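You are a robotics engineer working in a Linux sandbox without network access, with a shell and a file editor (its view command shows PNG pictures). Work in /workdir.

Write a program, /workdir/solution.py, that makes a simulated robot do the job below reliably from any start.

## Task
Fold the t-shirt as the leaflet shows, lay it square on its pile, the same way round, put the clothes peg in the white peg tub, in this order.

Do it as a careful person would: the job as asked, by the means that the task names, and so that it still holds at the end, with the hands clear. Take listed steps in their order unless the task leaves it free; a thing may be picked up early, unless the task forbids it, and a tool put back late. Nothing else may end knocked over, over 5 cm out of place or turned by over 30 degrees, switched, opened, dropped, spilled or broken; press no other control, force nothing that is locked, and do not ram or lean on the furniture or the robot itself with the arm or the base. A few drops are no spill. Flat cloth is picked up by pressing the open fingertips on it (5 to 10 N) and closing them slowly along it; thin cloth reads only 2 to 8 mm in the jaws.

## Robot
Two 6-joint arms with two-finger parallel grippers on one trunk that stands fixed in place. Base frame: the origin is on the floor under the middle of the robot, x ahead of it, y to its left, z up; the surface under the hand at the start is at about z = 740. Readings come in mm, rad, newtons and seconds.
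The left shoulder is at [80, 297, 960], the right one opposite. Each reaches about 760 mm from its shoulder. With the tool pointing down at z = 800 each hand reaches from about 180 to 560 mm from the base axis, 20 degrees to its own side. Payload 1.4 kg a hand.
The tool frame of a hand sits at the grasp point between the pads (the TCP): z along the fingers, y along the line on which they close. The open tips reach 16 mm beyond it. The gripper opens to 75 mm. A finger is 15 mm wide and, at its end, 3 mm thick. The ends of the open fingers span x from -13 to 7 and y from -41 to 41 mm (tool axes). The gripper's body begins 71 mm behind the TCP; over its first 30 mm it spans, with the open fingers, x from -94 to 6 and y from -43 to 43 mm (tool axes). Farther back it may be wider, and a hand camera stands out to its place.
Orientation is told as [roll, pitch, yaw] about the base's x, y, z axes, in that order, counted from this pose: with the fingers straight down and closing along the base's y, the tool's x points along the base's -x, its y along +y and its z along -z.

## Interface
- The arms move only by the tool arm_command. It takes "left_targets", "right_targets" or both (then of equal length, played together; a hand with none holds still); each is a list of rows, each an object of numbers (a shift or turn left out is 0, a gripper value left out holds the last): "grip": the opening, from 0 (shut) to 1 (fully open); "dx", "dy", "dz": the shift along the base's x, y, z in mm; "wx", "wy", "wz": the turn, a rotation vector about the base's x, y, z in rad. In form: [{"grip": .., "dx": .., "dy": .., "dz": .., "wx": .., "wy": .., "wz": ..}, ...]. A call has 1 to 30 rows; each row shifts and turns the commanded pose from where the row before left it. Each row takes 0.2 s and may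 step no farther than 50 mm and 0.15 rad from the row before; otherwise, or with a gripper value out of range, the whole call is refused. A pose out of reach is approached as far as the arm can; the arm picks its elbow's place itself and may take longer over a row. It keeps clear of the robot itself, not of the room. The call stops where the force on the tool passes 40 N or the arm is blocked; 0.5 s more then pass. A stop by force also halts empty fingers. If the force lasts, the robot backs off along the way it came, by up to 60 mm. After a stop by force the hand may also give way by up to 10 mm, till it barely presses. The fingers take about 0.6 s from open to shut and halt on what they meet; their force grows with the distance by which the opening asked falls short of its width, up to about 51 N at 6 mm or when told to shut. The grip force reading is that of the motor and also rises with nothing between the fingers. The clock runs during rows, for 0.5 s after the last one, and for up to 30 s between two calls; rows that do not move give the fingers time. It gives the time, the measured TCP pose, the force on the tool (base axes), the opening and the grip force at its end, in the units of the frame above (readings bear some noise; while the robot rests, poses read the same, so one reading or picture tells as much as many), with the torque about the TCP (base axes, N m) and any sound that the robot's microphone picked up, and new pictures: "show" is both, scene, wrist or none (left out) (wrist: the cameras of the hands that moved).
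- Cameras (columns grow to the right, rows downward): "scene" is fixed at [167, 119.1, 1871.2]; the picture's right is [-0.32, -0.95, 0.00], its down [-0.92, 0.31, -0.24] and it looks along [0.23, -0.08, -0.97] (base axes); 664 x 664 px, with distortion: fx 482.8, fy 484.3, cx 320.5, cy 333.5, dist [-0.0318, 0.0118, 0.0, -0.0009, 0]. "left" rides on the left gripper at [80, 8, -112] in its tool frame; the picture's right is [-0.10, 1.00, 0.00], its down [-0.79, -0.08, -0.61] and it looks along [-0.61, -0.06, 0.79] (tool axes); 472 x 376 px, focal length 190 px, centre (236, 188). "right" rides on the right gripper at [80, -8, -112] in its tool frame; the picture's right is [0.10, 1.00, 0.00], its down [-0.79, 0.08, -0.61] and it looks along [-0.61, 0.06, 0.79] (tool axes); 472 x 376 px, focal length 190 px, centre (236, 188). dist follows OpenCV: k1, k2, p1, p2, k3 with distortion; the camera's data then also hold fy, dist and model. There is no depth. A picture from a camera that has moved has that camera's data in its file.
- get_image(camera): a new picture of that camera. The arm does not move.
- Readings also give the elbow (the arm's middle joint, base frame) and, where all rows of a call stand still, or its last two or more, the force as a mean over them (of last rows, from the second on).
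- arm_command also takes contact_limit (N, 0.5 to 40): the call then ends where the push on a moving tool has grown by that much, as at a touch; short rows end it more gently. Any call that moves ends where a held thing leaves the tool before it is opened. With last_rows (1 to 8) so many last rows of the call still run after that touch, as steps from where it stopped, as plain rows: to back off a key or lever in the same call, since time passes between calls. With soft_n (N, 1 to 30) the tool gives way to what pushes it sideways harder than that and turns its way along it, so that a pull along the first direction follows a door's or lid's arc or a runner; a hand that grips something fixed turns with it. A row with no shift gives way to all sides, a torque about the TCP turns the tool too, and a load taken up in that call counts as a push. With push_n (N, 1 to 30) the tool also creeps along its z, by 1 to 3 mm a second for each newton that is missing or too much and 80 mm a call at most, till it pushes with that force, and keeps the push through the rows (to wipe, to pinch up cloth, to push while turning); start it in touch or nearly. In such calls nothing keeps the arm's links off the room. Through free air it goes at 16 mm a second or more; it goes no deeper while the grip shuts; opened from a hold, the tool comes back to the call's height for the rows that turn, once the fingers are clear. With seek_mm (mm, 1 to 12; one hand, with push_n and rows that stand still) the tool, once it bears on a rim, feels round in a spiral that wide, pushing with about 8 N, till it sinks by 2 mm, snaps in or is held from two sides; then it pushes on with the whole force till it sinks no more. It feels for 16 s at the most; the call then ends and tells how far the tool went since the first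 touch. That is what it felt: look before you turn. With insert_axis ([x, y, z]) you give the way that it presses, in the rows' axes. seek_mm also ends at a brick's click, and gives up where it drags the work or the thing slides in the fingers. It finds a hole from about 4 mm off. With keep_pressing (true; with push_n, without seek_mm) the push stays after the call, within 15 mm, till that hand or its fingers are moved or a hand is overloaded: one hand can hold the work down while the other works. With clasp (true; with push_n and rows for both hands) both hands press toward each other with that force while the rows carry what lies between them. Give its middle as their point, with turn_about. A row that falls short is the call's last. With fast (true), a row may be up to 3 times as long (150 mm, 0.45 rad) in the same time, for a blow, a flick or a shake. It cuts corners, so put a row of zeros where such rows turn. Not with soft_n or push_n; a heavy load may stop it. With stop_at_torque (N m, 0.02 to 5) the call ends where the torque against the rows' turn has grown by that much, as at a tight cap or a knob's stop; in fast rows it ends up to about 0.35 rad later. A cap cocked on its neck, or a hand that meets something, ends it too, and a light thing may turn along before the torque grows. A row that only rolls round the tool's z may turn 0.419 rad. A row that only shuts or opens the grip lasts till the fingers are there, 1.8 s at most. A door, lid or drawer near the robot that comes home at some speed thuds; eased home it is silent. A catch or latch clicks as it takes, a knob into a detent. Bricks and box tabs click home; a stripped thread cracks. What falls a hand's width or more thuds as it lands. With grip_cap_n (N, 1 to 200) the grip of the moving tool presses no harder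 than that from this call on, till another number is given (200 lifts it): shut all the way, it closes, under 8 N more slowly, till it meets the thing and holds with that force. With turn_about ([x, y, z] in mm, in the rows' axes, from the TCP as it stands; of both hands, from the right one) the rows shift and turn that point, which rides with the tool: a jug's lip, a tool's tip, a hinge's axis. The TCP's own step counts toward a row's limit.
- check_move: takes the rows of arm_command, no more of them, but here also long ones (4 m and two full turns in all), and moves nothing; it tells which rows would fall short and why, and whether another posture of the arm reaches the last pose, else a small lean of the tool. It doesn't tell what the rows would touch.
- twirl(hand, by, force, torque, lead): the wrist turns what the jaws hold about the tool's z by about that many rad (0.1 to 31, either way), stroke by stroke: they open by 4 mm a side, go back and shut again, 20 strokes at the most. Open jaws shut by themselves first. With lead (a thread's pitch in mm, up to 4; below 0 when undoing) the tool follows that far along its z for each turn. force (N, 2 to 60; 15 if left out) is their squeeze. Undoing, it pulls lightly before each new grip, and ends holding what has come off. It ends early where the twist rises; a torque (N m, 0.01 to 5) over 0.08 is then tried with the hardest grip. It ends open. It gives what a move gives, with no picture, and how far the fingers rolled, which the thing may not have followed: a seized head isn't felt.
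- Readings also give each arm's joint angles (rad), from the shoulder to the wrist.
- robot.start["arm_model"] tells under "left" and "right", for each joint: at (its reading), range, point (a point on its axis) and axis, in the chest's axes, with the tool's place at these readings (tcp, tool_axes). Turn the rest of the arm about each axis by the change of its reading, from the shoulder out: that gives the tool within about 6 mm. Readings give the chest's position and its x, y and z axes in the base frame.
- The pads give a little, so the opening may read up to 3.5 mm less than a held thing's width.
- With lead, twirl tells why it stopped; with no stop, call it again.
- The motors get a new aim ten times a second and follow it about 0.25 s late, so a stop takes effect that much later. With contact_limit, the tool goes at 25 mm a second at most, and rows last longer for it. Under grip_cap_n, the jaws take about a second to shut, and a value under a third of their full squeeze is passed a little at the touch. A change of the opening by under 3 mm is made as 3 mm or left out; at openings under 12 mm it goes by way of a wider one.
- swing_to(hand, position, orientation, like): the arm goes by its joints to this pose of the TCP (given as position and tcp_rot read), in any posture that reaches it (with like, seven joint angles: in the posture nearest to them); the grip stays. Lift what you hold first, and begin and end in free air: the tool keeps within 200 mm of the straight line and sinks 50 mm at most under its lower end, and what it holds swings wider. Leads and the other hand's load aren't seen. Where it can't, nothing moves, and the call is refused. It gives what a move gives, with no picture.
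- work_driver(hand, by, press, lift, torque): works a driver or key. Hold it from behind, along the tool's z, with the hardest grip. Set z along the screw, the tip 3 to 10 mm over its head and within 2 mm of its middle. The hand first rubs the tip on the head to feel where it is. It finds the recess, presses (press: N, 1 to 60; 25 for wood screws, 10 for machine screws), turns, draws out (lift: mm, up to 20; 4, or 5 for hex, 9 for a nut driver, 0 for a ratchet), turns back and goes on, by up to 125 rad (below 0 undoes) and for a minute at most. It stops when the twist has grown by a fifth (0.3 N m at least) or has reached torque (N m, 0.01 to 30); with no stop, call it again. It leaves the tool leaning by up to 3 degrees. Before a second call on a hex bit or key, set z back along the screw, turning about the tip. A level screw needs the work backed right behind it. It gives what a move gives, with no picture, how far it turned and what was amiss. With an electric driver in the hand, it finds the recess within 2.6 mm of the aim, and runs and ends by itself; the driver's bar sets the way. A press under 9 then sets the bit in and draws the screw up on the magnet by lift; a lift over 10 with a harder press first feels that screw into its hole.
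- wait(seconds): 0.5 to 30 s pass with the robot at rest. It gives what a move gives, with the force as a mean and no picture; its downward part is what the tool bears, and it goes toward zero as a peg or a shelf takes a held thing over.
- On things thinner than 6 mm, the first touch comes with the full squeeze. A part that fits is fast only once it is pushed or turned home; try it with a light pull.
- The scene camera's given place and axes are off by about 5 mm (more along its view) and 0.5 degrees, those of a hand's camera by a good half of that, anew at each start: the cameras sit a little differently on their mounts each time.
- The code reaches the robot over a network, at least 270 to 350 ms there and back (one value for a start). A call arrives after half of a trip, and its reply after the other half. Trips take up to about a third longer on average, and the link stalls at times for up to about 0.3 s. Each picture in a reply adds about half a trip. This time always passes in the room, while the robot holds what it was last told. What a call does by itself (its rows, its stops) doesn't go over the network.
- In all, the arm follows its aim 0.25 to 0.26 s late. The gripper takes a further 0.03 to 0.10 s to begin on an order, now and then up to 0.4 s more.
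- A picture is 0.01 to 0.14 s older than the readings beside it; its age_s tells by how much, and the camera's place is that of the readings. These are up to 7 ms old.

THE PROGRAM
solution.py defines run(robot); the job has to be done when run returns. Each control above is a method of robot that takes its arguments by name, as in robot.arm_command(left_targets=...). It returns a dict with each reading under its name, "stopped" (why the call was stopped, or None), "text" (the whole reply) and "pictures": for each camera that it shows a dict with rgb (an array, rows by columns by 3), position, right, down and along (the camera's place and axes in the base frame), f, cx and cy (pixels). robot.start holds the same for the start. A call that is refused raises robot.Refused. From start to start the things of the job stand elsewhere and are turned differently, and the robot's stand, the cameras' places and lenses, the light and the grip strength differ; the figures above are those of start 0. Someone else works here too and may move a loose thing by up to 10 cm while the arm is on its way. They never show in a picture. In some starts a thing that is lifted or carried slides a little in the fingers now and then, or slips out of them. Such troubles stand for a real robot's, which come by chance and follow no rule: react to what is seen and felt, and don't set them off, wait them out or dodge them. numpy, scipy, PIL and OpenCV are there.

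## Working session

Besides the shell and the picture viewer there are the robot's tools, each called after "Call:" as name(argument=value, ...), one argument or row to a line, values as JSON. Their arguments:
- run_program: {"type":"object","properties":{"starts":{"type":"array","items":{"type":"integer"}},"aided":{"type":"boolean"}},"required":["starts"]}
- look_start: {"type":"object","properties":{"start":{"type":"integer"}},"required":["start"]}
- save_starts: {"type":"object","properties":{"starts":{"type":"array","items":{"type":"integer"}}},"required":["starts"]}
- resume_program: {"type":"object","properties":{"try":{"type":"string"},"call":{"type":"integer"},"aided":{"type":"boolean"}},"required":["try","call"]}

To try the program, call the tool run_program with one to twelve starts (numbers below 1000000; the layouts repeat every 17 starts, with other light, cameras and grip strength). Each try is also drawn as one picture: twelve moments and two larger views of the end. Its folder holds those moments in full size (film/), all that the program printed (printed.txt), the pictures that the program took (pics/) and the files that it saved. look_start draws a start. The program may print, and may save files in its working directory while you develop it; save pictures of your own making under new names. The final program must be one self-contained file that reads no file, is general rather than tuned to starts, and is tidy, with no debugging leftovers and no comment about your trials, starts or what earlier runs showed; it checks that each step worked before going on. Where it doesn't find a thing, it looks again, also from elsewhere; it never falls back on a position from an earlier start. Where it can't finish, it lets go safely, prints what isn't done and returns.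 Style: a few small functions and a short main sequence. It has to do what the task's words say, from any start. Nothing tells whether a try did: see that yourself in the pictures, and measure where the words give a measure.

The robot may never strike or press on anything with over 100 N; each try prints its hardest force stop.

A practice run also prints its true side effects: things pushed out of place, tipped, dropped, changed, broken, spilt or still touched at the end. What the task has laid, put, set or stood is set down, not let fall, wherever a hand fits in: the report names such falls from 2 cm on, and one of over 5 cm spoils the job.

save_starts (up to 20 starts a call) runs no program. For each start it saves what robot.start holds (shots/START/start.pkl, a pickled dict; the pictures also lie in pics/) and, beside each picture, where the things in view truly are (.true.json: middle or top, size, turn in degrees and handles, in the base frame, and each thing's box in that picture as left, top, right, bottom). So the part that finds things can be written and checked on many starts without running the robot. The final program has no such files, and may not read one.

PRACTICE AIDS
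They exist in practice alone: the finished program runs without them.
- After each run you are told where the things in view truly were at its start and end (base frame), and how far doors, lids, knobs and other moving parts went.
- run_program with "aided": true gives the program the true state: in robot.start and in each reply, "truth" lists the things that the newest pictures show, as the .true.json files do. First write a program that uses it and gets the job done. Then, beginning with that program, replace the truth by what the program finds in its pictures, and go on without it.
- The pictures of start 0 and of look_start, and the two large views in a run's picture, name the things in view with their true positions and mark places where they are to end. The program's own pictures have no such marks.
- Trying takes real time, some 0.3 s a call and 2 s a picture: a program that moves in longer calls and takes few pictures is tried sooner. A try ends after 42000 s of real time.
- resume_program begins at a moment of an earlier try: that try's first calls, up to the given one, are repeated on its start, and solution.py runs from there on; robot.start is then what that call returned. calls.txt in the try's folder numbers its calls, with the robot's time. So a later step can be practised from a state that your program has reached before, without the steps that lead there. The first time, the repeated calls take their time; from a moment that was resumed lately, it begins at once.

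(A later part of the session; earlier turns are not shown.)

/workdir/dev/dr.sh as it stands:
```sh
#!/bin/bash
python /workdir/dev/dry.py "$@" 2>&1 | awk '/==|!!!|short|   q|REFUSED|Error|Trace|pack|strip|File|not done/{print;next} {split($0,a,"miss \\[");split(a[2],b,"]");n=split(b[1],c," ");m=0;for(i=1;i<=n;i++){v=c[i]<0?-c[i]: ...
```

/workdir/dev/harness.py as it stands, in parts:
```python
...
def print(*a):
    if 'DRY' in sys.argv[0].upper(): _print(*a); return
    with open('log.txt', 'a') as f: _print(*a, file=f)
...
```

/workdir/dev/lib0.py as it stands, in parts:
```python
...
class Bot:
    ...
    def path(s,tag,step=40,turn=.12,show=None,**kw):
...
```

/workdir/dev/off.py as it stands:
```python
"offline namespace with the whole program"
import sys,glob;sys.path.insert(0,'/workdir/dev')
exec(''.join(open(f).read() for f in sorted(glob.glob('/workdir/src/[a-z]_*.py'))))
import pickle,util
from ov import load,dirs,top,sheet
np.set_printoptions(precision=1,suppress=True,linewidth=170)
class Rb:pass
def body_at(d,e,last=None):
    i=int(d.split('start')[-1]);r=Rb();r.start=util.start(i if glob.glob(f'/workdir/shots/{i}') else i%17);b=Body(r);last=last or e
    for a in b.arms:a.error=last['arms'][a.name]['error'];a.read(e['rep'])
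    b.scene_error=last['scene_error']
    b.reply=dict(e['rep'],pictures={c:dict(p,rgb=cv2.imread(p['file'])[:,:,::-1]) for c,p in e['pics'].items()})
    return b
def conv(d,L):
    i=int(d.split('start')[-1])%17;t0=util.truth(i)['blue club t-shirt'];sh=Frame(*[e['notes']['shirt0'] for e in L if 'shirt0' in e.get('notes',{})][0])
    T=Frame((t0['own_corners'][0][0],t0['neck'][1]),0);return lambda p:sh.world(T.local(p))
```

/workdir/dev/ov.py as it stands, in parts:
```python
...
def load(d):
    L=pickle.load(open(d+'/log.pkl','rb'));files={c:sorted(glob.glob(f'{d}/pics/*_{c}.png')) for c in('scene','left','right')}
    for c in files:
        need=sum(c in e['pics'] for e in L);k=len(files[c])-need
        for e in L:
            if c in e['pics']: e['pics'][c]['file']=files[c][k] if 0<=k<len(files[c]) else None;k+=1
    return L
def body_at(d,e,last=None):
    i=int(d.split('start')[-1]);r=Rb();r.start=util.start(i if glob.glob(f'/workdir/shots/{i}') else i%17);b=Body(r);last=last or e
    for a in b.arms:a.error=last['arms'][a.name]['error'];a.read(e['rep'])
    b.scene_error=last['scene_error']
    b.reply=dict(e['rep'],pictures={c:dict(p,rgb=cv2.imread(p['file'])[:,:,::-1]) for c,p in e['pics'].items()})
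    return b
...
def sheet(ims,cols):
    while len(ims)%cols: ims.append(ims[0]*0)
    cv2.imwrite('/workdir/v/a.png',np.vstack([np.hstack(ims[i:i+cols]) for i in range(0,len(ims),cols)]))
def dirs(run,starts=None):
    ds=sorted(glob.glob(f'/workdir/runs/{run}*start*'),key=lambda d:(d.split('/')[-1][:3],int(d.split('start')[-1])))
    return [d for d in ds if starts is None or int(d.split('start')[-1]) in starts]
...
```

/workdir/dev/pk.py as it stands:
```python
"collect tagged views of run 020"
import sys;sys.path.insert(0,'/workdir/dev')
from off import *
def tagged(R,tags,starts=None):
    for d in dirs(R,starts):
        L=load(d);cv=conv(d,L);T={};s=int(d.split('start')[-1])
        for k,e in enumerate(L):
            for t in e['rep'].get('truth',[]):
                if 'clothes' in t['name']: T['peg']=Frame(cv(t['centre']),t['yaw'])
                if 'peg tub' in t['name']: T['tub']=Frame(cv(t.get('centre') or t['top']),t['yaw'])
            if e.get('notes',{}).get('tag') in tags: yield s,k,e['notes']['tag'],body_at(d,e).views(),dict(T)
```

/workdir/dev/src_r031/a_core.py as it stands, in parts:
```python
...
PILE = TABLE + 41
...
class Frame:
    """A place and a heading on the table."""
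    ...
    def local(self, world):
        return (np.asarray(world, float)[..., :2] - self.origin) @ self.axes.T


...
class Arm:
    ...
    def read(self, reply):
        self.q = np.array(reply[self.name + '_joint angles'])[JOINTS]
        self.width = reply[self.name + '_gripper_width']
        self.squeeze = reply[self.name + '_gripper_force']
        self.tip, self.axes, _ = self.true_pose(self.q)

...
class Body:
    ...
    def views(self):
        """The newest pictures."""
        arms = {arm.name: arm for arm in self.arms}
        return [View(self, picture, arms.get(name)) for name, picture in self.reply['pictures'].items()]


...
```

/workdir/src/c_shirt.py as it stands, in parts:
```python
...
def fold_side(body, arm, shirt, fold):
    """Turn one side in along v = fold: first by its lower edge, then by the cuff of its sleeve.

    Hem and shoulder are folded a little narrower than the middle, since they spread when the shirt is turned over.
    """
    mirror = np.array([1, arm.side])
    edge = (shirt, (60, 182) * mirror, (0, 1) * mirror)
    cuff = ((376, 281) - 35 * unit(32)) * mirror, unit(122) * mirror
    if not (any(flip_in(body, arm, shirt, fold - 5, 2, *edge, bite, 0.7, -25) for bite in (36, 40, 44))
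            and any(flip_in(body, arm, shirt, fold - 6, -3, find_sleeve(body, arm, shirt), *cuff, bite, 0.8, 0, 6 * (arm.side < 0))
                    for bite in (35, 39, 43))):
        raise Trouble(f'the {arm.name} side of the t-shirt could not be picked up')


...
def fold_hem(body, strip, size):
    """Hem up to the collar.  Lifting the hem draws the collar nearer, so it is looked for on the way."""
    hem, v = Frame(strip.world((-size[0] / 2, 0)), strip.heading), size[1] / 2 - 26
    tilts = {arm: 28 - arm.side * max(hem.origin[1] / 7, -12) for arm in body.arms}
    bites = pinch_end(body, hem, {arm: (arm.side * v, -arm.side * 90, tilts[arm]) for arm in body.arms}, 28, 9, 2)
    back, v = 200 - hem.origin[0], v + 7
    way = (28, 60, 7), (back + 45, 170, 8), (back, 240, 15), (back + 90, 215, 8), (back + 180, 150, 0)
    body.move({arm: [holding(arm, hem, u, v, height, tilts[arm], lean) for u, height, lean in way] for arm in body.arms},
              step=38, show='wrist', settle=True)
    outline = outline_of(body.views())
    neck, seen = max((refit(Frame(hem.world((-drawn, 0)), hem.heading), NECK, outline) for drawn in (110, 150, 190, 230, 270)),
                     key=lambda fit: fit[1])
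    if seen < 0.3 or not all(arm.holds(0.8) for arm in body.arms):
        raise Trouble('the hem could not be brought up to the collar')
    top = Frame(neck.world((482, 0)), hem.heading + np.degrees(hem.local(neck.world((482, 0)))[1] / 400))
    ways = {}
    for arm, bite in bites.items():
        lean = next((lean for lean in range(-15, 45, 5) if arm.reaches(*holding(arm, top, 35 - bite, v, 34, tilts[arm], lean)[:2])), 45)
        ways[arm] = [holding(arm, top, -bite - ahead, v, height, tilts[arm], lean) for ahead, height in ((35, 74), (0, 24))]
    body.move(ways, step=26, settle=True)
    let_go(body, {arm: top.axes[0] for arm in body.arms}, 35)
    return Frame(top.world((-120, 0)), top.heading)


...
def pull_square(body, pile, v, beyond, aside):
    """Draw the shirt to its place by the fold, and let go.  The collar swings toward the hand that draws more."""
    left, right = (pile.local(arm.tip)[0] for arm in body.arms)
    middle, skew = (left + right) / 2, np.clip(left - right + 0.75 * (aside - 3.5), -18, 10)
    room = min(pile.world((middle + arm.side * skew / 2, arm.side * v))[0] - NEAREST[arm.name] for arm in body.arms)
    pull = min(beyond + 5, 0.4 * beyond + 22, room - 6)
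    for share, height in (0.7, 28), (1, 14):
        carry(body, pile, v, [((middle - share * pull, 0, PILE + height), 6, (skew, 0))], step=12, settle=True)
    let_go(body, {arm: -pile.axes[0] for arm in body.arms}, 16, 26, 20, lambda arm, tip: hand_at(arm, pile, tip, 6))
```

View /workdir/v/a.png

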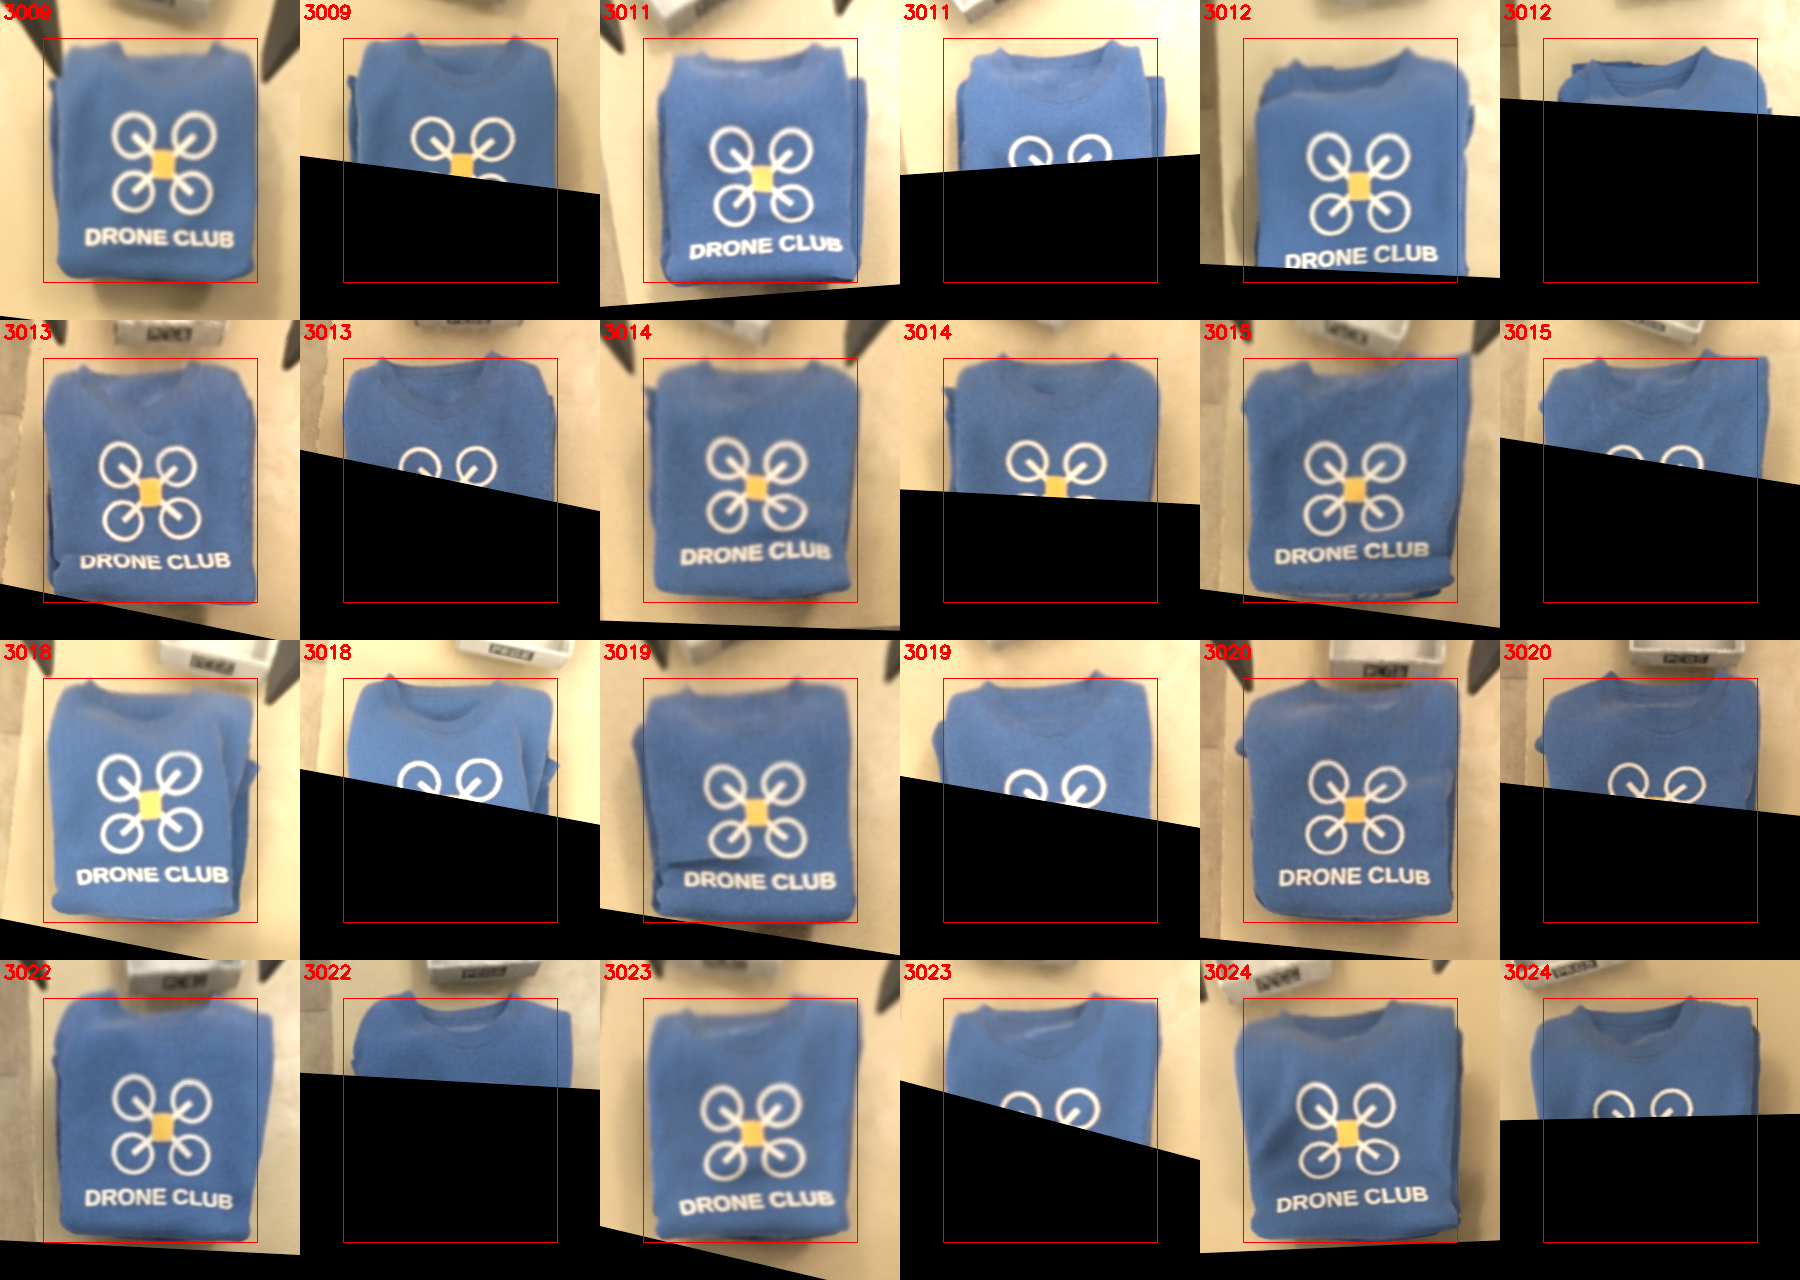

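```bash
cd /workdir && grep -l '!!' runs/032*/log.txt; python - <<'E' 2>&1 | grep -v "WARN\|Warn\|nanm"
import sys;sys.path.insert(0,'/workdir/dev')
from pk import *
for d in dirs('032'):
    L=load(d);print(d[-4:],[ (k,np.round(e['notes']['offsets']).tolist()) for k,e in enumerate(L) if e.get('notes',{}).get('offsets') is not None],[np.round(np.r_[e['notes']['pilefit'][0],e['notes']['pilefit'][1]]).tolist() for e in L if 'pilefit' in e.get('notes',{})],[np.round(e['notes']['pack'][2]).tolist() for e in L if 'pack' in e.get('notes',{})][-1:])
E
grep -n 'carry\|pinch_end\|let_go\|!!' runs/032_start3012/log.txt | tail -32 | cut -c1-170
```

```text
runs/032_start3012/log.txt
runs/032_start3019/log.txt
3009 [(97, [38.0, -11.0, 0.0]), (103, [14.0, -16.0, -2.0])] [[333.0, 409.0, 2.0]] [[237.0, 183.0]]
3011 [(100, [27.0, -11.0, 0.0]), (106, [1.0, -9.0, 2.0])] [[322.0, 378.0, -9.0]] [[229.0, 185.0]]
3012 [(93, [25.0, -3.0, 4.0]), (99, [-6.0, -6.0, 2.0])] [[376.0, 492.0, -2.0]] [[238.0, 197.0]]
3013 [(89, [23.0, 1.0, 4.0]), (95, [6.0, 3.0, 2.0])] [[359.0, 384.0, 6.0]] [[235.0, 194.0]]
3014 [(87, [27.0, -16.0, -4.0]), (90, [24.0, -10.0, -4.0]), (96, [12.0, -10.0, -2.0])] [[311.0, 421.0, -3.0]] [[232.0, 187.0]]
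3015 [(96, [23.0, -20.0, -4.0]), (99, [23.0, -9.0, 0.0]), (105, [8.0, -7.0, -2.0])] [[308.0, 499.0, 2.0]] [[232.0, 194.0]]
3018 [(88, [41.0, 4.0, 8.0]), (94, [15.0, 7.0, 4.0])] [[361.0, 338.0, 6.0]] [[231.0, 184.0]]
3019 [(88, [29.0, 9.0, 8.0]), (94, [7.0, 1.0, 4.0])] [[316.0, 401.0, 4.0]] [[234.0, 185.0]]
3020 [(86, [34.0, -13.0, -4.0]), (92, [10.0, -5.0, 0.0])] [[378.0, 395.0, 0.0]] [[229.0, 189.0]]
3022 [(86, [19.0, -16.0, -2.0]), (89, [21.0, -11.0, 0.0]), (95, [12.0, -15.0, -2.0])] [[378.0, 459.0, -2.0]] [[237.0, 183.0]]
3023 [(84, [27.0, -5.0, 4.0]), (90, [5.0, 5.0, 4.0])] [[323.0, 456.0, 9.0]] [[228.0, 193.0]]
3024 [(86, [24.0, -1.0, 0.0]), (92, [5.0, 6.0, 2.0])] [[312.0, 396.0, -7.0]] [[231.0, 203.0]]
21: 13 let_go    t=40.6 T=78376 l tip [293.2  68.9 833.8] miss [ 6.2 -6.5  1.8] F [0.2, 0.1, -1.0] w 30.2 0.1 
30: 21 let_go    t=64.3 T=78842 l tip [581.7 -22.  843. ] miss [ 8.8 -8.5 11. ] F [0.5, -0.1, -2.3] w 30.0 0.1 
44: 32 let_go    t=94.9 T=79208 r tip [287.   90.6 839.6] miss [3.8 7.2 7.6] F [8.0, 8.2, 1.6] w 29.6 0.1 
55: 42 let_go    t=121.2 T=79655 r tip [575.9 175.4 854.3] miss [ 5.7  6.9 16.3] F [3.8, 2.0, -0.8] w 25.8 0.1 
92: 59 pinch_end t=167.1 T=80104 l tip [320.7 111.7 757.4] miss [-2.7 -0.5  5.1] F [-1.7, -1.0, -3.7] w 1.6 51.0 
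93: 59 pinch_end t=167.1 T=80104 r tip [309.4 -33.9 752.7] miss [-7.4  0.2  0.4] F [-0.7, 0.1, -4.0] w 4.4 6.6 
94: 60 let_go    t=169.6 T=80225 l tip [317.6 108.6 840.2] miss [ 9.2 -4.3  7.8] F [0.2, 1.4, -3.6] w 29.8 0.1 
100: 66 pinch_end t=181.3 T=80632 l tip [323.5 107.9 756.1] miss [-3.8 -4.1  3.7] F [-0.6, -1.0, -2.9] w 2.4 50.9 
105: 69 let_go    t=191.5 T=81002 l tip [560.2 100.6 857.2] miss [14.7 -5.4 13.2] F [-5.0, 0.5, 1.6] w 30.2 0.1 
106: 69 let_go    t=191.5 T=81002 r tip [553.7 -53.2 851.3] miss [12.5  1.2  7.3] F [-6.4, -0.8, 1.3] w 29.6 0.0 
150: 91 pinch_end t=256.5 T=82122 l tip [464.7  79.9 754.4] miss [ 3.7 -3.2 -1.6] F [2.0, -0.8, -4.2] w 7.8 24.0 
151: 91 pinch_end t=256.5 T=82122 r tip [402.6 -66.7 758.3] miss [ 3.4 -0.9  2.3] F [1.0, -1.2, -3.9] w 8.0 18.0 
152: 92 carry     t=259.5 T=82275 l tip [ 371.9  123.4 1024.7] miss [-2.9  0.2 -1.8] F [2.6, -2.6, 3.1] w 7.6 23.4 
153: 92 carry     t=259.5 T=82275 r tip [ 306.8  -30.8 1026.6] miss [-3.2  2.4  0.1] F [2.2, -1.1, -3.8] w 8.0 16.8 
154: 93 carry     t=269.9 T=82826 l tip [ 452.9  545.2 1041.6] miss [ 1.6 -9.8 -4.1] F [-7.2, -13.1, -7.6] w 7.6 23.4 
155: 93 carry     t=269.9 T=82826 r tip [ 432.7  388.7 1017.1] miss [-11.3   2.7   8.2] F [-6.5, -12.2, 2.6] w 7.6 15.6 
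156: 94 carry     t=275.9 T=83151 l tip [311.  574.4 840.2] miss [-1.2 -2.8  4.1] F [1.0, -1.3, 3.0] w 7.2 21.6 
157: 94 carry     t=275.9 T=83151 r tip [313.5 407.9 832.9] miss [ 4.3 -0.   1.3] F [-0.8, 0.1, 1.2] w 7.6 15.1 
160: 95 carry     t=279.5 T=83304 l tip [290.1 576.7 810.4] miss [ 2.6 -3.9  1.4] F [1.6, -1.3, 3.9] w 7.2 22.0 
161: 95 carry     t=279.5 T=83304 r tip [294.9 410.4 813.8] miss [-0.  -0.4  4.8] F [-0.9, 1.7, 2.6] w 7.6 15.0 
162: 96 carry     t=281.6 T=83361 l tip [281.4 578.8 799.3] miss [ 3.  -2.1  4.3] F [2.4, -1.4, 5.2] w 7.2 21.3 
163: 96 carry     t=281.6 T=83361 r tip [287.6 413.1 805.3] miss [ 1.8  1.8 10.3] F [-1.1, 0.1, 3.1] w 7.6 14.8 
164: 97 let_go    t=284.9 T=83458 l tip [247.5 596.1 873.5] miss [-1.9 14.  -1.5] F [0.0, -1.9, -3.6] w 26.8 0.0 
165: 97 let_go    t=284.9 T=83458 r tip [259.7 409.4 861.8] miss [  2.9  -3.1 -13.2] F [-0.3, -1.7, -3.9] w 25.6 0.1 
191:    !! stopped in row 3 (right hand): the held thing left the tool; the commanded pose is now the measured one
```

View /workdir/runs/032_start3012/film.png

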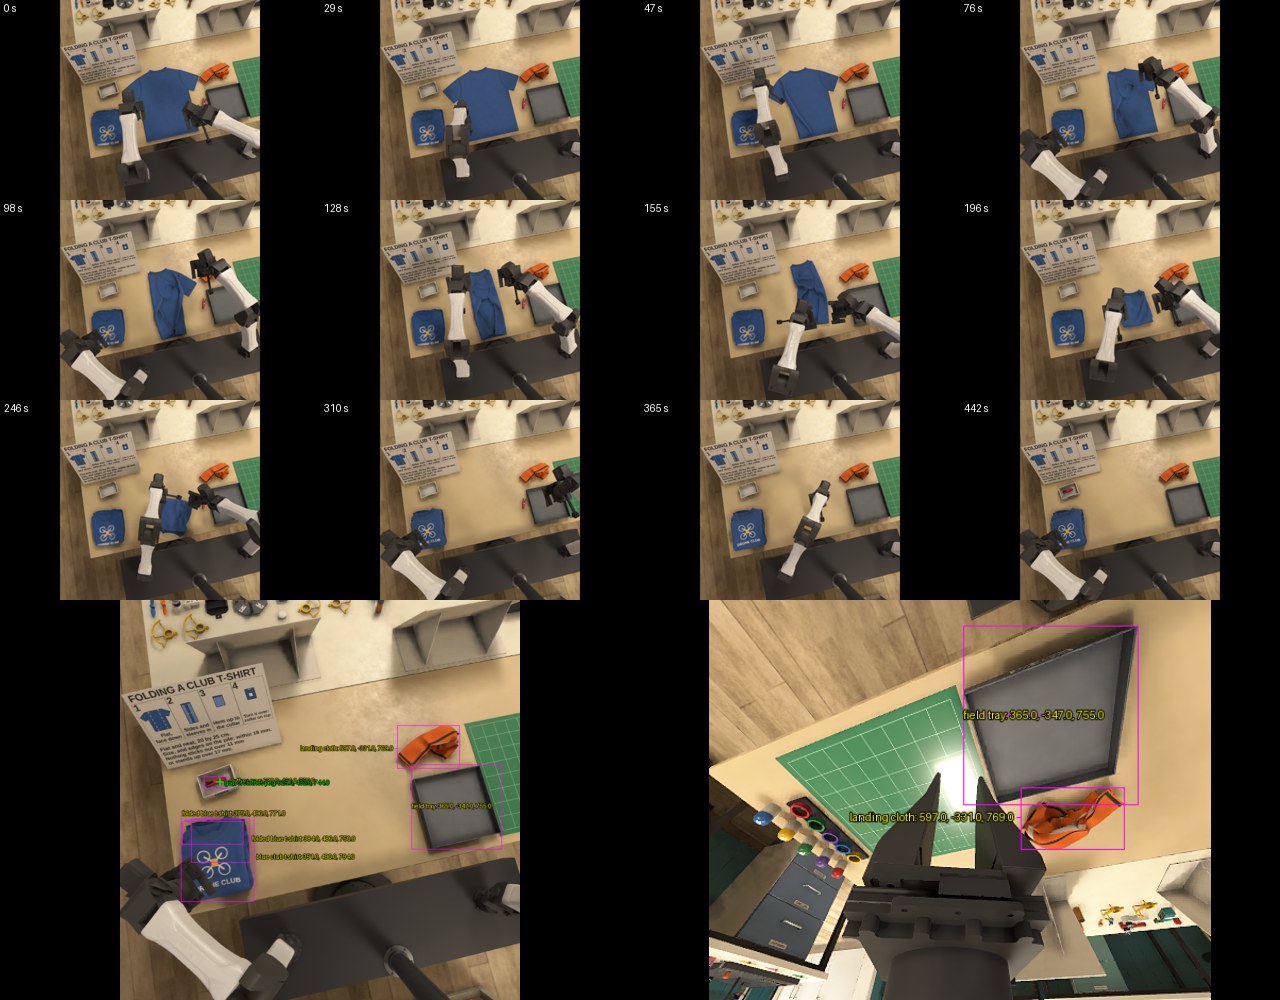

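```bash
cd /workdir && cat > dev/pl.py <<'E'
import sys;sys.path.insert(0,'/workdir/dev')
from pk import *
A=[]
for R in sys.argv[1:]:
  for d in dirs(R):
    L=load(d);K=[k for k,e in enumerate(L) if e.get('notes',{}).get('offsets') is not None]
    F=[k for k in K if L[k]['who']=='travel'];Y=[k for k in K if L[k]['who']!='travel']
    if not F or not Y: continue
    pile=Frame(*[e['notes']['pilefit'] for e in L if 'pilefit' in e.get('notes',{})][0][:2])
    k=Y[-1];b0=body_at(d,L[k]);b1=body_at(d,L[k+2])
    t0=np.array([pile.local(a.tip) for a in b0.arms]);t1=np.array([pile.local(a.tip) for a in b1.arms])
    o,f=np.array(L[k]['notes']['offsets']),np.array(L[F[0]]['notes']['offsets'])
    s=int(d.split('start')[-1])
    A.append([o[0],f[0],t0[:,0].mean(),t1[:,0].mean(),o[1],f[1],t1[:,1].mean(),t1[0,0]-t1[1,0]])
    print(R,s,'lay',s%17,'beyond %3.0f -> %3.0f | hands u %4.0f -> %4.0f | aside %3.0f -> %3.0f | hands v %3.0f skew %3.0f'%tuple(A[-1]),'pull %3.0f moved %3.0f'%(A[-1][2]-A[-1][3],o[0]-f[0]))
A=np.array(A);print(A.mean(0).round(1),A.std(0).round(1))
X=np.c_[np.ones(len(A)),A[:,0],A[:,2]-A[:,3],A[:,2]];c=np.linalg.lstsq(X,A[:,1],rcond=None)[0];print(c.round(2),(A[:,1]-X@c).std().round(1))
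E
python dev/pl.py 030 031 032 2>&1 | grep -v "WARN\|Warn\|nanm"
```

```text
030 1003 lay 0 beyond  44 ->   4 | hands u  -51 ->  -90 | aside  -2 -> -10 | hands v   4 skew -18 pull  39 moved  41
030 1004 lay 1 beyond  34 ->  -6 | hands u  -54 ->  -87 | aside  -2 ->  -1 | hands v   1 skew -25 pull  33 moved  40
030 1005 lay 2 beyond  32 ->   3 | hands u  -58 ->  -93 | aside  -2 ->  -4 | hands v   2 skew  -9 pull  34 moved  29
030 1006 lay 3 beyond  22 -> -21 | hands u  -62 ->  -86 | aside   1 -> -10 | hands v   2 skew  -8 pull  23 moved  43
030 1007 lay 4 beyond  14 ->   2 | hands u  -50 ->  -69 | aside  -6 ->  -3 | hands v   1 skew -14 pull  19 moved  12
030 1008 lay 5 beyond  41 ->   5 | hands u  -51 ->  -87 | aside  -4 ->  -9 | hands v   2 skew -21 pull  36 moved  36
030 1009 lay 6 beyond  20 ->   2 | hands u  -59 ->  -84 | aside  -7 ->  -2 | hands v   0 skew -19 pull  24 moved  18
030 1010 lay 7 beyond  25 ->  -5 | hands u  -55 ->  -81 | aside  -2 -> -10 | hands v   2 skew -13 pull  26 moved  30
030 1013 lay 10 beyond  23 ->  10 | hands u  -51 ->  -78 | aside  -8 ->  -1 | hands v   1 skew -18 pull  26 moved  13
030 1016 lay 13 beyond  19 ->   6 | hands u  -54 ->  -78 | aside -10 ->  -9 | hands v  -0 skew -17 pull  24 moved  14
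030 1017 lay 14 beyond  19 ->   4 | hands u  -54 ->  -78 | aside  -7 ->  -4 | hands v   0 skew -15 pull  24 moved  15
030 1018 lay 15 beyond  39 ->   4 | hands u  -52 ->  -89 | aside  -6 ->  -7 | hands v   1 skew -19 pull  37 moved  35
031 2007 lay 1 beyond  24 ->   4 | hands u  -59 ->  -84 | aside  -5 -> -18 | hands v   2 skew -21 pull  25 moved  21
031 2008 lay 2 beyond  35 ->   5 | hands u  -57 ->  -90 | aside -14 -> -16 | hands v   1 skew -16 pull  33 moved  30
031 2009 lay 3 beyond  37 ->   7 | hands u  -56 ->  -88 | aside  -6 ->  -7 | hands v   2 skew -12 pull  32 moved  30
031 2012 lay 6 beyond  26 ->   5 | hands u  -61 ->  -89 | aside  -1 ->  -2 | hands v   0 skew -16 pull  28 moved  21
031 2013 lay 7 beyond  28 ->  12 | hands u  -50 ->  -81 | aside  -4 ->  -6 | hands v   2 skew -13 pull  30 moved  16
031 2014 lay 8 beyond  31 ->  10 | hands u  -58 ->  -89 | aside  -9 ->  -5 | hands v   2 skew -20 pull  32 moved  21
031 2015 lay 9 beyond  33 ->   8 | hands u  -54 ->  -84 | aside -14 -> -16 | hands v   1 skew -21 pull  30 moved  26
031 2017 lay 11 beyond  34 ->   7 | hands u  -53 ->  -84 | aside -13 ->   1 | hands v   2 skew -20 pull  31 moved  27
031 2018 lay 12 beyond  23 ->   5 | hands u  -54 ->  -80 | aside  -1 ->  -9 | hands v   2 skew -12 pull  26 moved  18
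031 2019 lay 13 beyond  21 ->   4 | hands u  -57 ->  -81 | aside  -5 ->  -7 | hands v  -0 skew -18 pull  24 moved  17
031 2020 lay 14 beyond  38 ->  15 | hands u  -50 ->  -83 | aside -12 ->  -6 | hands v   1 skew -19 pull  33 moved  22
031 2022 lay 16 beyond  35 ->   3 | hands u  -55 ->  -85 | aside -10 -> -18 | hands v   2 skew -20 pull  30 moved  32
032 3009 lay 0 beyond  38 ->  14 | hands u  -56 ->  -89 | aside -11 -> -16 | hands v   2 skew -14 pull  33 moved  24
032 3011 lay 2 beyond  27 ->   1 | hands u  -51 ->  -80 | aside -11 ->  -9 | hands v   3 skew -18 pull  30 moved  26
032 3012 lay 3 beyond  25 ->  -6 | hands u  -64 ->  -92 | aside  -3 ->  -6 | hands v   0 skew -13 pull  28 moved  32
032 3013 lay 4 beyond  23 ->   6 | hands u  -55 ->  -80 | aside   1 ->   3 | hands v   2 skew -10 pull  25 moved  18
032 3014 lay 5 beyond  24 ->  12 | hands u  -54 ->  -80 | aside -10 -> -10 | hands v   0 skew -19 pull  26 moved  12
032 3015 lay 6 beyond  23 ->   8 | hands u  -58 ->  -81 | aside  -9 ->  -7 | hands v   2 skew -21 pull  23 moved  15
032 3018 lay 9 beyond  41 ->  15 | hands u  -48 ->  -81 | aside   4 ->   7 | hands v   2 skew  -9 pull  34 moved  26
032 3019 lay 10 beyond  29 ->   7 | hands u  -52 ->  -82 | aside   9 ->   1 | hands v   4 skew  -3 pull  30 moved  23
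032 3020 lay 11 beyond  34 ->  10 | hands u  -50 ->  -82 | aside -13 ->  -5 | hands v   2 skew -14 pull  32 moved  24
032 3022 lay 13 beyond  21 ->  12 | hands u  -62 ->  -84 | aside -11 -> -15 | hands v   0 skew -18 pull  22 moved   9
032 3023 lay 14 beyond  27 ->   5 | hands u  -49 ->  -75 | aside  -5 ->   5 | hands v   2 skew -19 pull  26 moved  21
032 3024 lay 15 beyond  24 ->   5 | hands u  -51 ->  -77 | aside  -1 ->   6 | hands v   1 skew  -9 pull  27 moved  19
[ 28.7   5.  -54.5 -83.3  -5.8  -6.3   1.4 -15.8] [7.4 6.6 4.  5.  5.3 6.3 1.  4.7]
[41.   0.4 -0.4  0.6] 5.9
```

```bash
cd /workdir && python - <<'E' 2>&1 | grep -v "WARN\|Warn\|nanm" | cut -c1-600
import sys;sys.path.insert(0,'/workdir/dev')
from pk import *
for n,d in enumerate(dirs('030')):
    L=load(d)
    T=[t for e in L for t in e['rep'].get('truth',[]) if 'club' in t['name']]
    if n==0:
        print(T[-1]);print([t for e in L for t in e['rep'].get('truth',[]) if 'folded' in t['name']][-2:])
    print(d[-4:],T[-1].get('size'),T[-1].get('centre'))
E
```

```text
{'name': 'blue club t-shirt', 'centre': [331.0, 409.0, 796.0], 'corners': [[433.0, 520.0, 786.0], [221.0, 509.0, 788.0], [224.0, 309.0, 797.0], [458.0, 318.0, 795.0]], 'top_z': 822.0, 'own_corners': [[397.0, 506.0, 791.0], [418.0, 364.0, 795.0], [399.0, 440.0, 811.0], [367.0, 383.0, 787.0]], 'lies_open': 0.28, 'neck': [452.0, 408.0, 783.0]}
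[{'name': 'folded blue t-shirt', 'centre': [339.0, 412.0, 771.0], 'size': [215.0, 244.0, 21.0], 'yaw': -88.0, 'tilt': 0, 'foot_top_z': [761.0, 781.0]}, {'name': 'folded blue t-shirt', 'centre': [349.0, 405.0, 750.0], 'size': [215.0, 244.0, 21.0], 'yaw': -90.0, 'tilt': 0, 'foot_top_z': [738.0, 762.0]}]
1003 None [331.0, 409.0, 796.0]
1004 None [345.0, 324.0, 795.0]
1005 None [311.0, 382.0, 793.0]
1006 None [332.0, 490.0, 792.0]
1007 None [357.0, 386.0, 795.0]
1008 None [301.0, 409.0, 795.0]
1009 None [298.0, 497.0, 795.0]
1010 None [352.0, 304.0, 795.0]
1013 None [315.0, 403.0, 795.0]
1016 None [363.0, 457.0, 795.0]
1017 None [324.0, 453.0, 796.0]
1018 None [298.0, 398.0, 797.0]
```

```bash
cd /workdir && python - <<'E' 2>&1 | grep -v "WARN\|Warn\|nanm" | cut -c1-600
import sys,glob;sys.path.insert(0,'/workdir/dev')
from pk import *
for R in '021','022','023','024','030':
  for n,d in enumerate(dirs(R)):
    try:L=load(d)
    except Exception: continue
    T=[(k,t) for k,e in enumerate(L) for t in e['rep'].get('truth',[]) if 'club' in t['name']]
    P=[t for e in L for t in e['rep'].get('truth',[]) if 'folded' in t['name'] and t['centre'][2]>760]
    if not T or not P: continue
    pile=Frame(P[-1]['centre'],P[-1]['yaw']+90)
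    packs=[k for k,e in enumerate(L) if 'pack' in e.get('notes',{})];st=[k for k,e in enumerate(L) if 'strip' in e.get('notes',{})]
    tz=lambda ks:[t['top_z']-740 for k,t in T if k in ks]
    t=T[-1][1]
    print(R,d[-4:],'strip',tz(st),'pack',tz(packs),'laid top',t['top_z']-781,'corners',pile.local(np.array(t['corners'])).round().astype(int).tolist())
E
```

```text
021 t103 strip [29.0, 27.0] pack [34.0, 34.0] laid top 34.0 corners [[113, 125], [-104, 108], [-129, -87], [109, -114]]
021 t104 strip [33.0, 31.0] pack [37.0, 36.0] laid top 35.0 corners [[-116, 92], [-112, -98], [106, -110], [94, 122]]
021 t105 strip [30.0, 29.0] pack [36.0, 36.0] laid top 38.0 corners [[90, 113], [-133, 99], [-130, -93], [96, -115]]
021 t107 strip [] pack [] laid top -8.0 corners [[335, -264], [-122, -302], [-112, -571], [273, -643]]
021 t108 strip [28.0, 25.0] pack [43.0, 45.0] laid top 36.0 corners [[104, 112], [-115, 96], [-100, -103], [110, -119]]
021 t109 strip [30.0, 30.0] pack [37.0, 38.0] laid top 37.0 corners [[102, 113], [-116, 98], [-111, -86], [110, -93]]
021 t110 strip [36.0, 30.0] pack [34.0, 33.0] laid top 36.0 corners [[-105, 102], [-109, -100], [105, -117], [116, 108]]
021 t112 strip [27.0, 23.0] pack [36.0, 35.0] laid top 34.0 corners [[115, 107], [-109, 106], [-113, -99], [111, -111]]
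021 t114 strip [29.0, 28.0] pack [39.0, 35.0] laid top 35.0 corners [[119, 95], [-112, 106], [-115, -103], [101, -111]]
021 t115 strip [28.0, 27.0] pack [36.0, 36.0] laid top 38.0 corners [[-112, 101], [-113, -97], [114, -117], [109, 107]]
021 t116 strip [30.0, 28.0] pack [41.0, 39.0] laid top 39.0 corners [[106, 112], [-108, 98], [-106, -107], [112, -106]]
021 t117 strip [] pack [] laid top -13.0 corners [[-101, -291], [-78, -562], [316, -612], [365, -241]]
022 t104 strip [34.0, 32.0] pack [36.0, 36.0] laid top 37.0 corners [[-118, 89], [-115, -94], [116, -107], [118, 91]]
022 t107 strip [32.0, 34.0] pack [37.0, 40.0] laid top 34.0 corners [[-118, 94], [-111, -93], [106, -116], [111, 102]]
022 t108 strip [35.0, 35.0] pack [33.0, 35.0] laid top 39.0 corners [[104, 92], [-112, 92], [-101, -98], [103, -133]]
022 t117 strip [24.0, 25.0] pack [38.0, 37.0] laid top 39.0 corners [[-112, 95], [-106, -104], [105, -116], [117, 92]]
022 t119 strip [33.0, 35.0] pack [38.0, 34.0] laid top 37.0 corners [[110, 108], [-117, 99], [-121, -88], [112, -105]]
022 t120 strip [34.0, 32.0] pack [36.0, 37.0] laid top 34.0 corners [[104, 114], [-126, 90], [-129, -87], [105, -112]]
022 t123 strip [27.0, 29.0] pack [47.0, 47.0] laid top 34.0 corners [[112, 95], [-122, 100], [-125, -96], [110, -119]]
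022 t127 strip [32.0, 33.0] pack [39.0, 38.0] laid top 38.0 corners [[113, 94], [-121, 92], [-135, -84], [108, -113]]
022 t128 strip [32.0, 36.0] pack [42.0, 41.0] laid top 36.0 corners [[120, 76], [-124, 95], [-127, -88], [100, -110]]
022 t130 strip [31.0, 32.0] pack [47.0, 46.0] laid top 42.0 corners [[-116, 95], [-114, -87], [106, -114], [116, 93]]
022 t133 strip [31.0, 29.0] pack [39.0, 37.0] laid top 36.0 corners [[116, 108], [-98, 112], [-112, -74], [109, -126]]
022 t135 strip [29.0, 36.0] pack [41.0, 41.0] laid top 39.0 corners [[99, 87], [-135, 88], [-139, -90], [94, -108]]
024 t133 strip [] pack [] laid top 49.0 corners [[91, 86], [-64, 101], [-94, -94], [114, -124]]
030 1003 strip [30.0, 29.0] pack [35.0, 37.0, 36.0] laid top 41.0 corners [[98, 105], [-115, 101], [-119, -99], [116, -98]]
030 1004 strip [46.0, 44.0] pack [41.0, 40.0] laid top 35.0 corners [[113, 80], [-127, 103], [-132, -95], [104, -88]]
030 1005 strip [36.0, 36.0] pack [38.0, 36.0] laid top 34.0 corners [[-118, 98], [-112, -110], [114, -103], [94, 112]]
030 1006 strip [36.0, 35.0] pack [40.0, 43.0] laid top 36.0 corners [[72, 87], [-156, 90], [-139, -111], [91, -94]]
030 1007 strip [34.0, 31.0] pack [46.0, 45.0] laid top 38.0 corners [[103, 92], [-112, 96], [-113, -101], [110, -104]]
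030 1008 strip [38.0, 35.0] pack [45.0, 41.0] laid top 39.0 corners [[-113, 102], [-119, -109], [115, -94], [107, 91]]
030 1009 strip [47.0, 42.0] pack [50.0, 51.0] laid top 39.0 corners [[112, 86], [-123, 93], [-105, -109], [116, -91]]
030 1010 strip [35.0, 32.0] pack [42.0, 42.0] laid top 38.0 corners [[109, 78], [-125, 94], [-130, -110], [110, -88]]
030 1013 strip [36.0, 34.0] pack [41.0, 38.0] laid top 38.0 corners [[120, 88], [-111, 92], [-111, -102], [120, -86]]
030 1016 strip [34.0, 33.0] pack [44.0, 48.0] laid top 37.0 corners [[-116, 101], [-109, -103], [112, -83], [125, 59]]
030 1017 strip [34.0, 33.0] pack [40.0, 36.0] laid top 43.0 corners [[109, 89], [-118, 94], [-111, -92], [117, -88]]
030 1018 strip [32.0, 34.0] pack [41.0, 39.0] laid top 41.0 corners [[-122, 91], [-116, -116], [119, -84], [111, 77]]
```

```bash
cd /workdir && ls dev/x*.py; grep -n -A12 'HEM' dev/x1[1-9].py | head -50; python - <<'E' 2>&1 | grep -v "WARN\|Warn\|nanm" | cut -c1-600
import sys,glob;sys.path.insert(0,'/workdir/dev')
from pk import *
for R in '021','022','030':
  for n,d in enumerate(dirs(R)):
    try:L=load(d)
    except Exception: continue
    T=[(k,e['who'],t) for k,e in enumerate(L) for t in e['rep'].get('truth',[]) if 'club' in t['name']]
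    P=[t for e in L for t in e['rep'].get('truth',[]) if 'folded' in t['name'] and t['centre'][2]>760]
    if not T or not P: continue
    pile=Frame(P[-1]['centre'],P[-1]['yaw']+90)
    if T[-1][2]['top_z']<800: continue
    packs=[k for k,e in enumerate(L) if 'pack' in e.get('notes',{})]
    gap=lambda t:round(np.linalg.norm(np.subtract(*t['own_corners'][:2])[:2]))
    t=T[-1][2];c=pile.local(np.array(t['own_corners'][:2]));m=pile.local(t['centre'])
    print(R,d[-4:],'gap pack',[gap(t) for k,w,t in T if k in packs],'lay',[gap(t) for k,w,t in T if w=='carry'][:3],'end',gap(t),'corners u',(c[:,0]-m[0]).round(),'v',(c[:,1]-m[1]).round())
E
```

```text
dev/x1.py
dev/x10.py
dev/x11.py
dev/x12.py
dev/x13.py
dev/x2.py
dev/x3.py
dev/x4.py
dev/x5.py
dev/x6.py
dev/x7.py
dev/x8.py
dev/x9.py
dev/x13.py:3:    global HEM, CUFF, stow_peg
dev/x13.py-4-    s = which(robot)
dev/x13.py:5:    if s in (1004, 1006, 1008, 1010, 1016, 1018): HEM, CUFF = (6, 3), (6, -7)
dev/x13.py:6:    print('variant', s, HEM, CUFF)
dev/x13.py-7-    stow_peg = lambda body: None
dev/x13.py-8-    _run13(robot)
021 t103 gap pack [49, 47] lay [141, 149, 169] end 173 corners u [91. 80.] v [112. -60.]
021 t104 gap pack [92, 92] lay [161, 180, 195] end 197 corners u [99. 83.] v [120. -77.]
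021 t105 gap pack [54, 53] lay [118, 126, 140] end 167 corners u [74. 87.] v [ 82. -85.]
021 t108 gap pack [43, 43] lay [92, 115, 138] end 139 corners u [93. 96.] v [ 69. -70.]
021 t109 gap pack [75, 74] lay [93, 103, 104] end 115 corners u [97. 99.] v [ 53. -62.]
021 t110 gap pack [60, 61] lay [154, 171, 202] end 206 corners u [107.  91.] v [111. -94.]
021 t112 gap pack [87, 87] lay [127, 136, 131] end 141 corners u [88. 80.] v [ 95. -46.]
021 t114 gap pack [69, 69] lay [119, 132, 155] end 160 corners u [98. 72.] v [ 91. -67.]
021 t115 gap pack [59, 60] lay [113, 131, 126] end 125 corners u [57. 95.] v [ 48. -72.]
021 t116 gap pack [78, 75] lay [114, 136, 155] end 164 corners u [ 77. 107.] v [ 80. -82.]
022 t104 gap pack [17, 17] lay [73, 81, 83] end 79 corners u [76. 78.] v [ 30. -49.]
022 t107 gap pack [58, 60] lay [103, 114, 124] end 131 corners u [87. 87.] v [ 67. -65.]
022 t108 gap pack [64, 65] lay [107, 135, 156] end 185 corners u [ 74. 102.] v [  80. -103.]
022 t117 gap pack [65, 64] lay [114, 135, 142] end 148 corners u [73. 84.] v [ 99. -49.]
022 t119 gap pack [48, 50] lay [100, 130, 122] end 124 corners u [69. 89.] v [ 53. -70.]
022 t120 gap pack [68, 68] lay [130, 149, 152] end 164 corners u [79. 86.] v [ 91. -72.]
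022 t123 gap pack [32, 30] lay [99, 124, 131] end 135 corners u [86. 88.] v [ 60. -75.]
022 t127 gap pack [50, 50] lay [92, 110, 118] end 121 corners u [88. 89.] v [ 62. -59.]
022 t128 gap pack [36, 36] lay [77, 91, 89] end 91 corners u [93. 79.] v [ 57. -33.]
022 t130 gap pack [30, 30] lay [80, 101, 100] end 104 corners u [ 81. 102.] v [ 44. -58.]
022 t133 gap pack [54, 49] lay [80, 103, 114] end 149 corners u [92. 99.] v [ 58. -91.]
022 t135 gap pack [24, 23] lay [71, 89, 115] end 122 corners u [102.  85.] v [ 71. -50.]
030 1003 gap pack [58, 53, 52] lay [110, 116, 133] end 144 corners u [69. 85.] v [ 95. -48.]
030 1004 gap pack [41, 43] lay [87, 103, 97] end 110 corners u [90. 86.] v [ 48. -63.]
030 1005 gap pack [50, 50] lay [99, 121, 134] end 133 corners u [114.  80.] v [ 97. -32.]
030 1006 gap pack [47, 47] lay [64, 65, 70] end 76 corners u [87. 88.] v [ 33. -43.]
030 1007 gap pack [37, 36] lay [77, 108, 114] end 115 corners u [85. 97.] v [ 40. -74.]
030 1008 gap pack [21, 22] lay [52, 72, 72] end 73 corners u [74. 92.] v [ 30. -40.]
030 1009 gap pack [29, 28] lay [70, 92, 84] end 91 corners u [ 91. 105.] v [ 40. -50.]
030 1010 gap pack [24, 22] lay [30, 47, 57] end 61 corners u [99. 90.] v [ 34. -26.]
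030 1013 gap pack [30, 34] lay [76, 95, 93] end 95 corners u [94. 91.] v [ 69. -26.]
030 1016 gap pack [9, 7] lay [44, 59, 62] end 66 corners u [101. 100.] v [ 29. -38.]
030 1017 gap pack [8, 6] lay [56, 72, 82] end 87 corners u [ 99. 101.] v [ 50. -37.]
030 1018 gap pack [12, 13] lay [71, 81, 89] end 90 corners u [82. 84.] v [ 51. -39.]
```

```bash
cd /workdir && python - <<'E' 2>&1 | grep -v "WARN\|Warn\|nanm"
import sys;sys.path.insert(0,'/workdir/dev')
from pk import *
ims=[]
for d in dirs('030',[1003,1005,1007,1009,1013,1017,1004,1006,1008,1010,1016,1018]):
    L=load(d);K=[k for k,e in enumerate(L) if 'offsets' in e.get('notes',{}) and e['who']=='travel'];F=[e['notes']['pilefit'] for e in L if 'pilefit' in e.get('notes',{})]
    pile=Frame(*F[0][:2]);v=body_at(d,L[K[0]-1]).views()[0];im=top(v,pile,(-150,150),(-140,140),1.0,PILE+15)
    im=np.clip((im.astype(float)/255)**0.8*255,0,255).astype(np.uint8)
    cv2.putText(im,d.split('start')[-1],(3,18),0,.6,(0,0,255),2);ims.append((int(d[-4:]) in (1004,1006,1008,1010,1016,1018),d,im))
sheet([i[2] for i in sorted(ims,key=lambda i:i[:2])],6)
E
```

```text
(no output)
```

View /workdir/v/a.png

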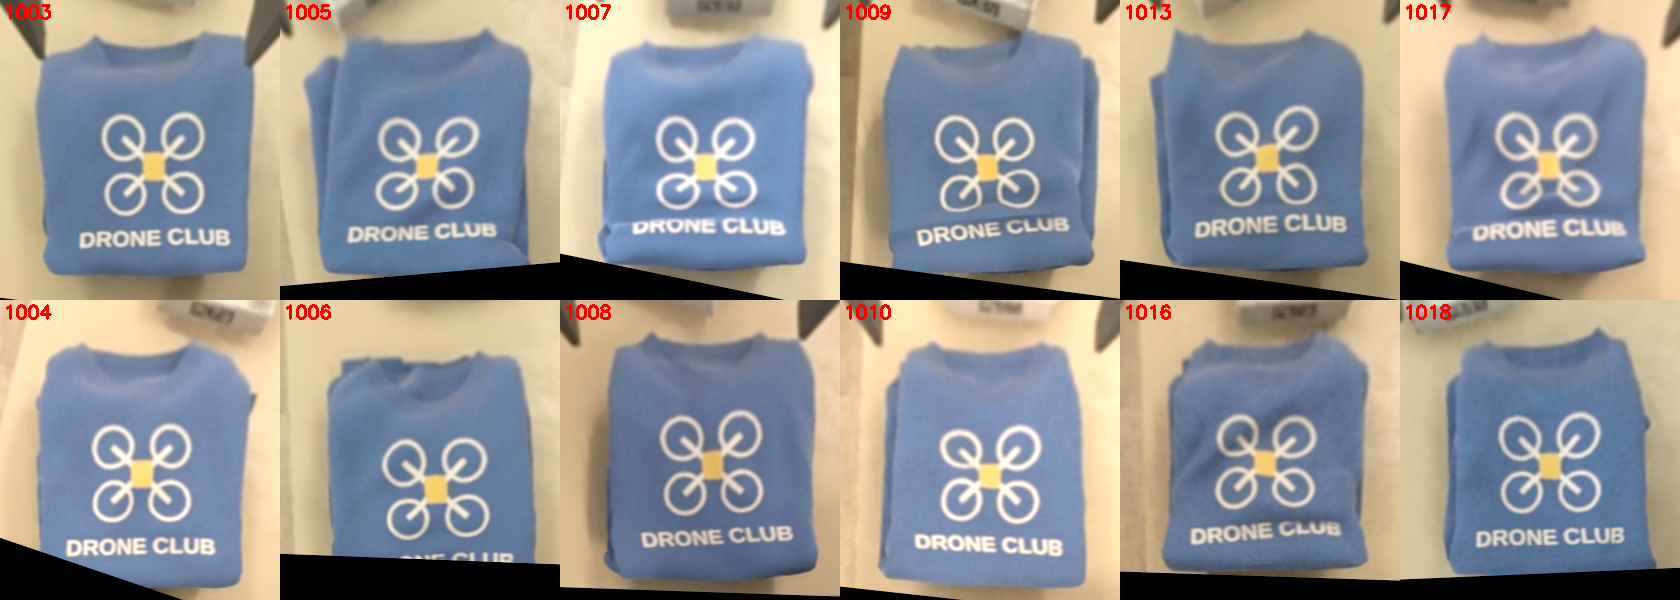

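```bash
cd /workdir && cp -r src dev/src_r032 && python - <<'E'
f='src/c_shirt.py'
s=open(f).read()
for a,b in [("fold - 5, 2, *edge","fold - 7, 3, *edge"),("fold - 6, -3,","fold - 6, -4,"),("size[1] / 2 - 26","size[1] / 2 - 28"),
 ("pull = min(beyond + 5, 0.4 * beyond + 22, room - 6)","pull = min(beyond + 5, middle + 74 + 0.4 * beyond, room - 6)")]:
    assert s.count(a)==1,a
    s=s.replace(a,b)
open(f,'w').write(s)
E
python dev/build.py h2 x10; dev/dr.sh 1006 2>&1 | tail -2
```

```text
   q peg set (np.float64(640.494637745496), np.float64(451.968079359393), np.float64(-82.97258592492541)) [634.1 451.2 762.4] tub (632.0, 454.0, -82.0)
== time 337.59999999999997
```

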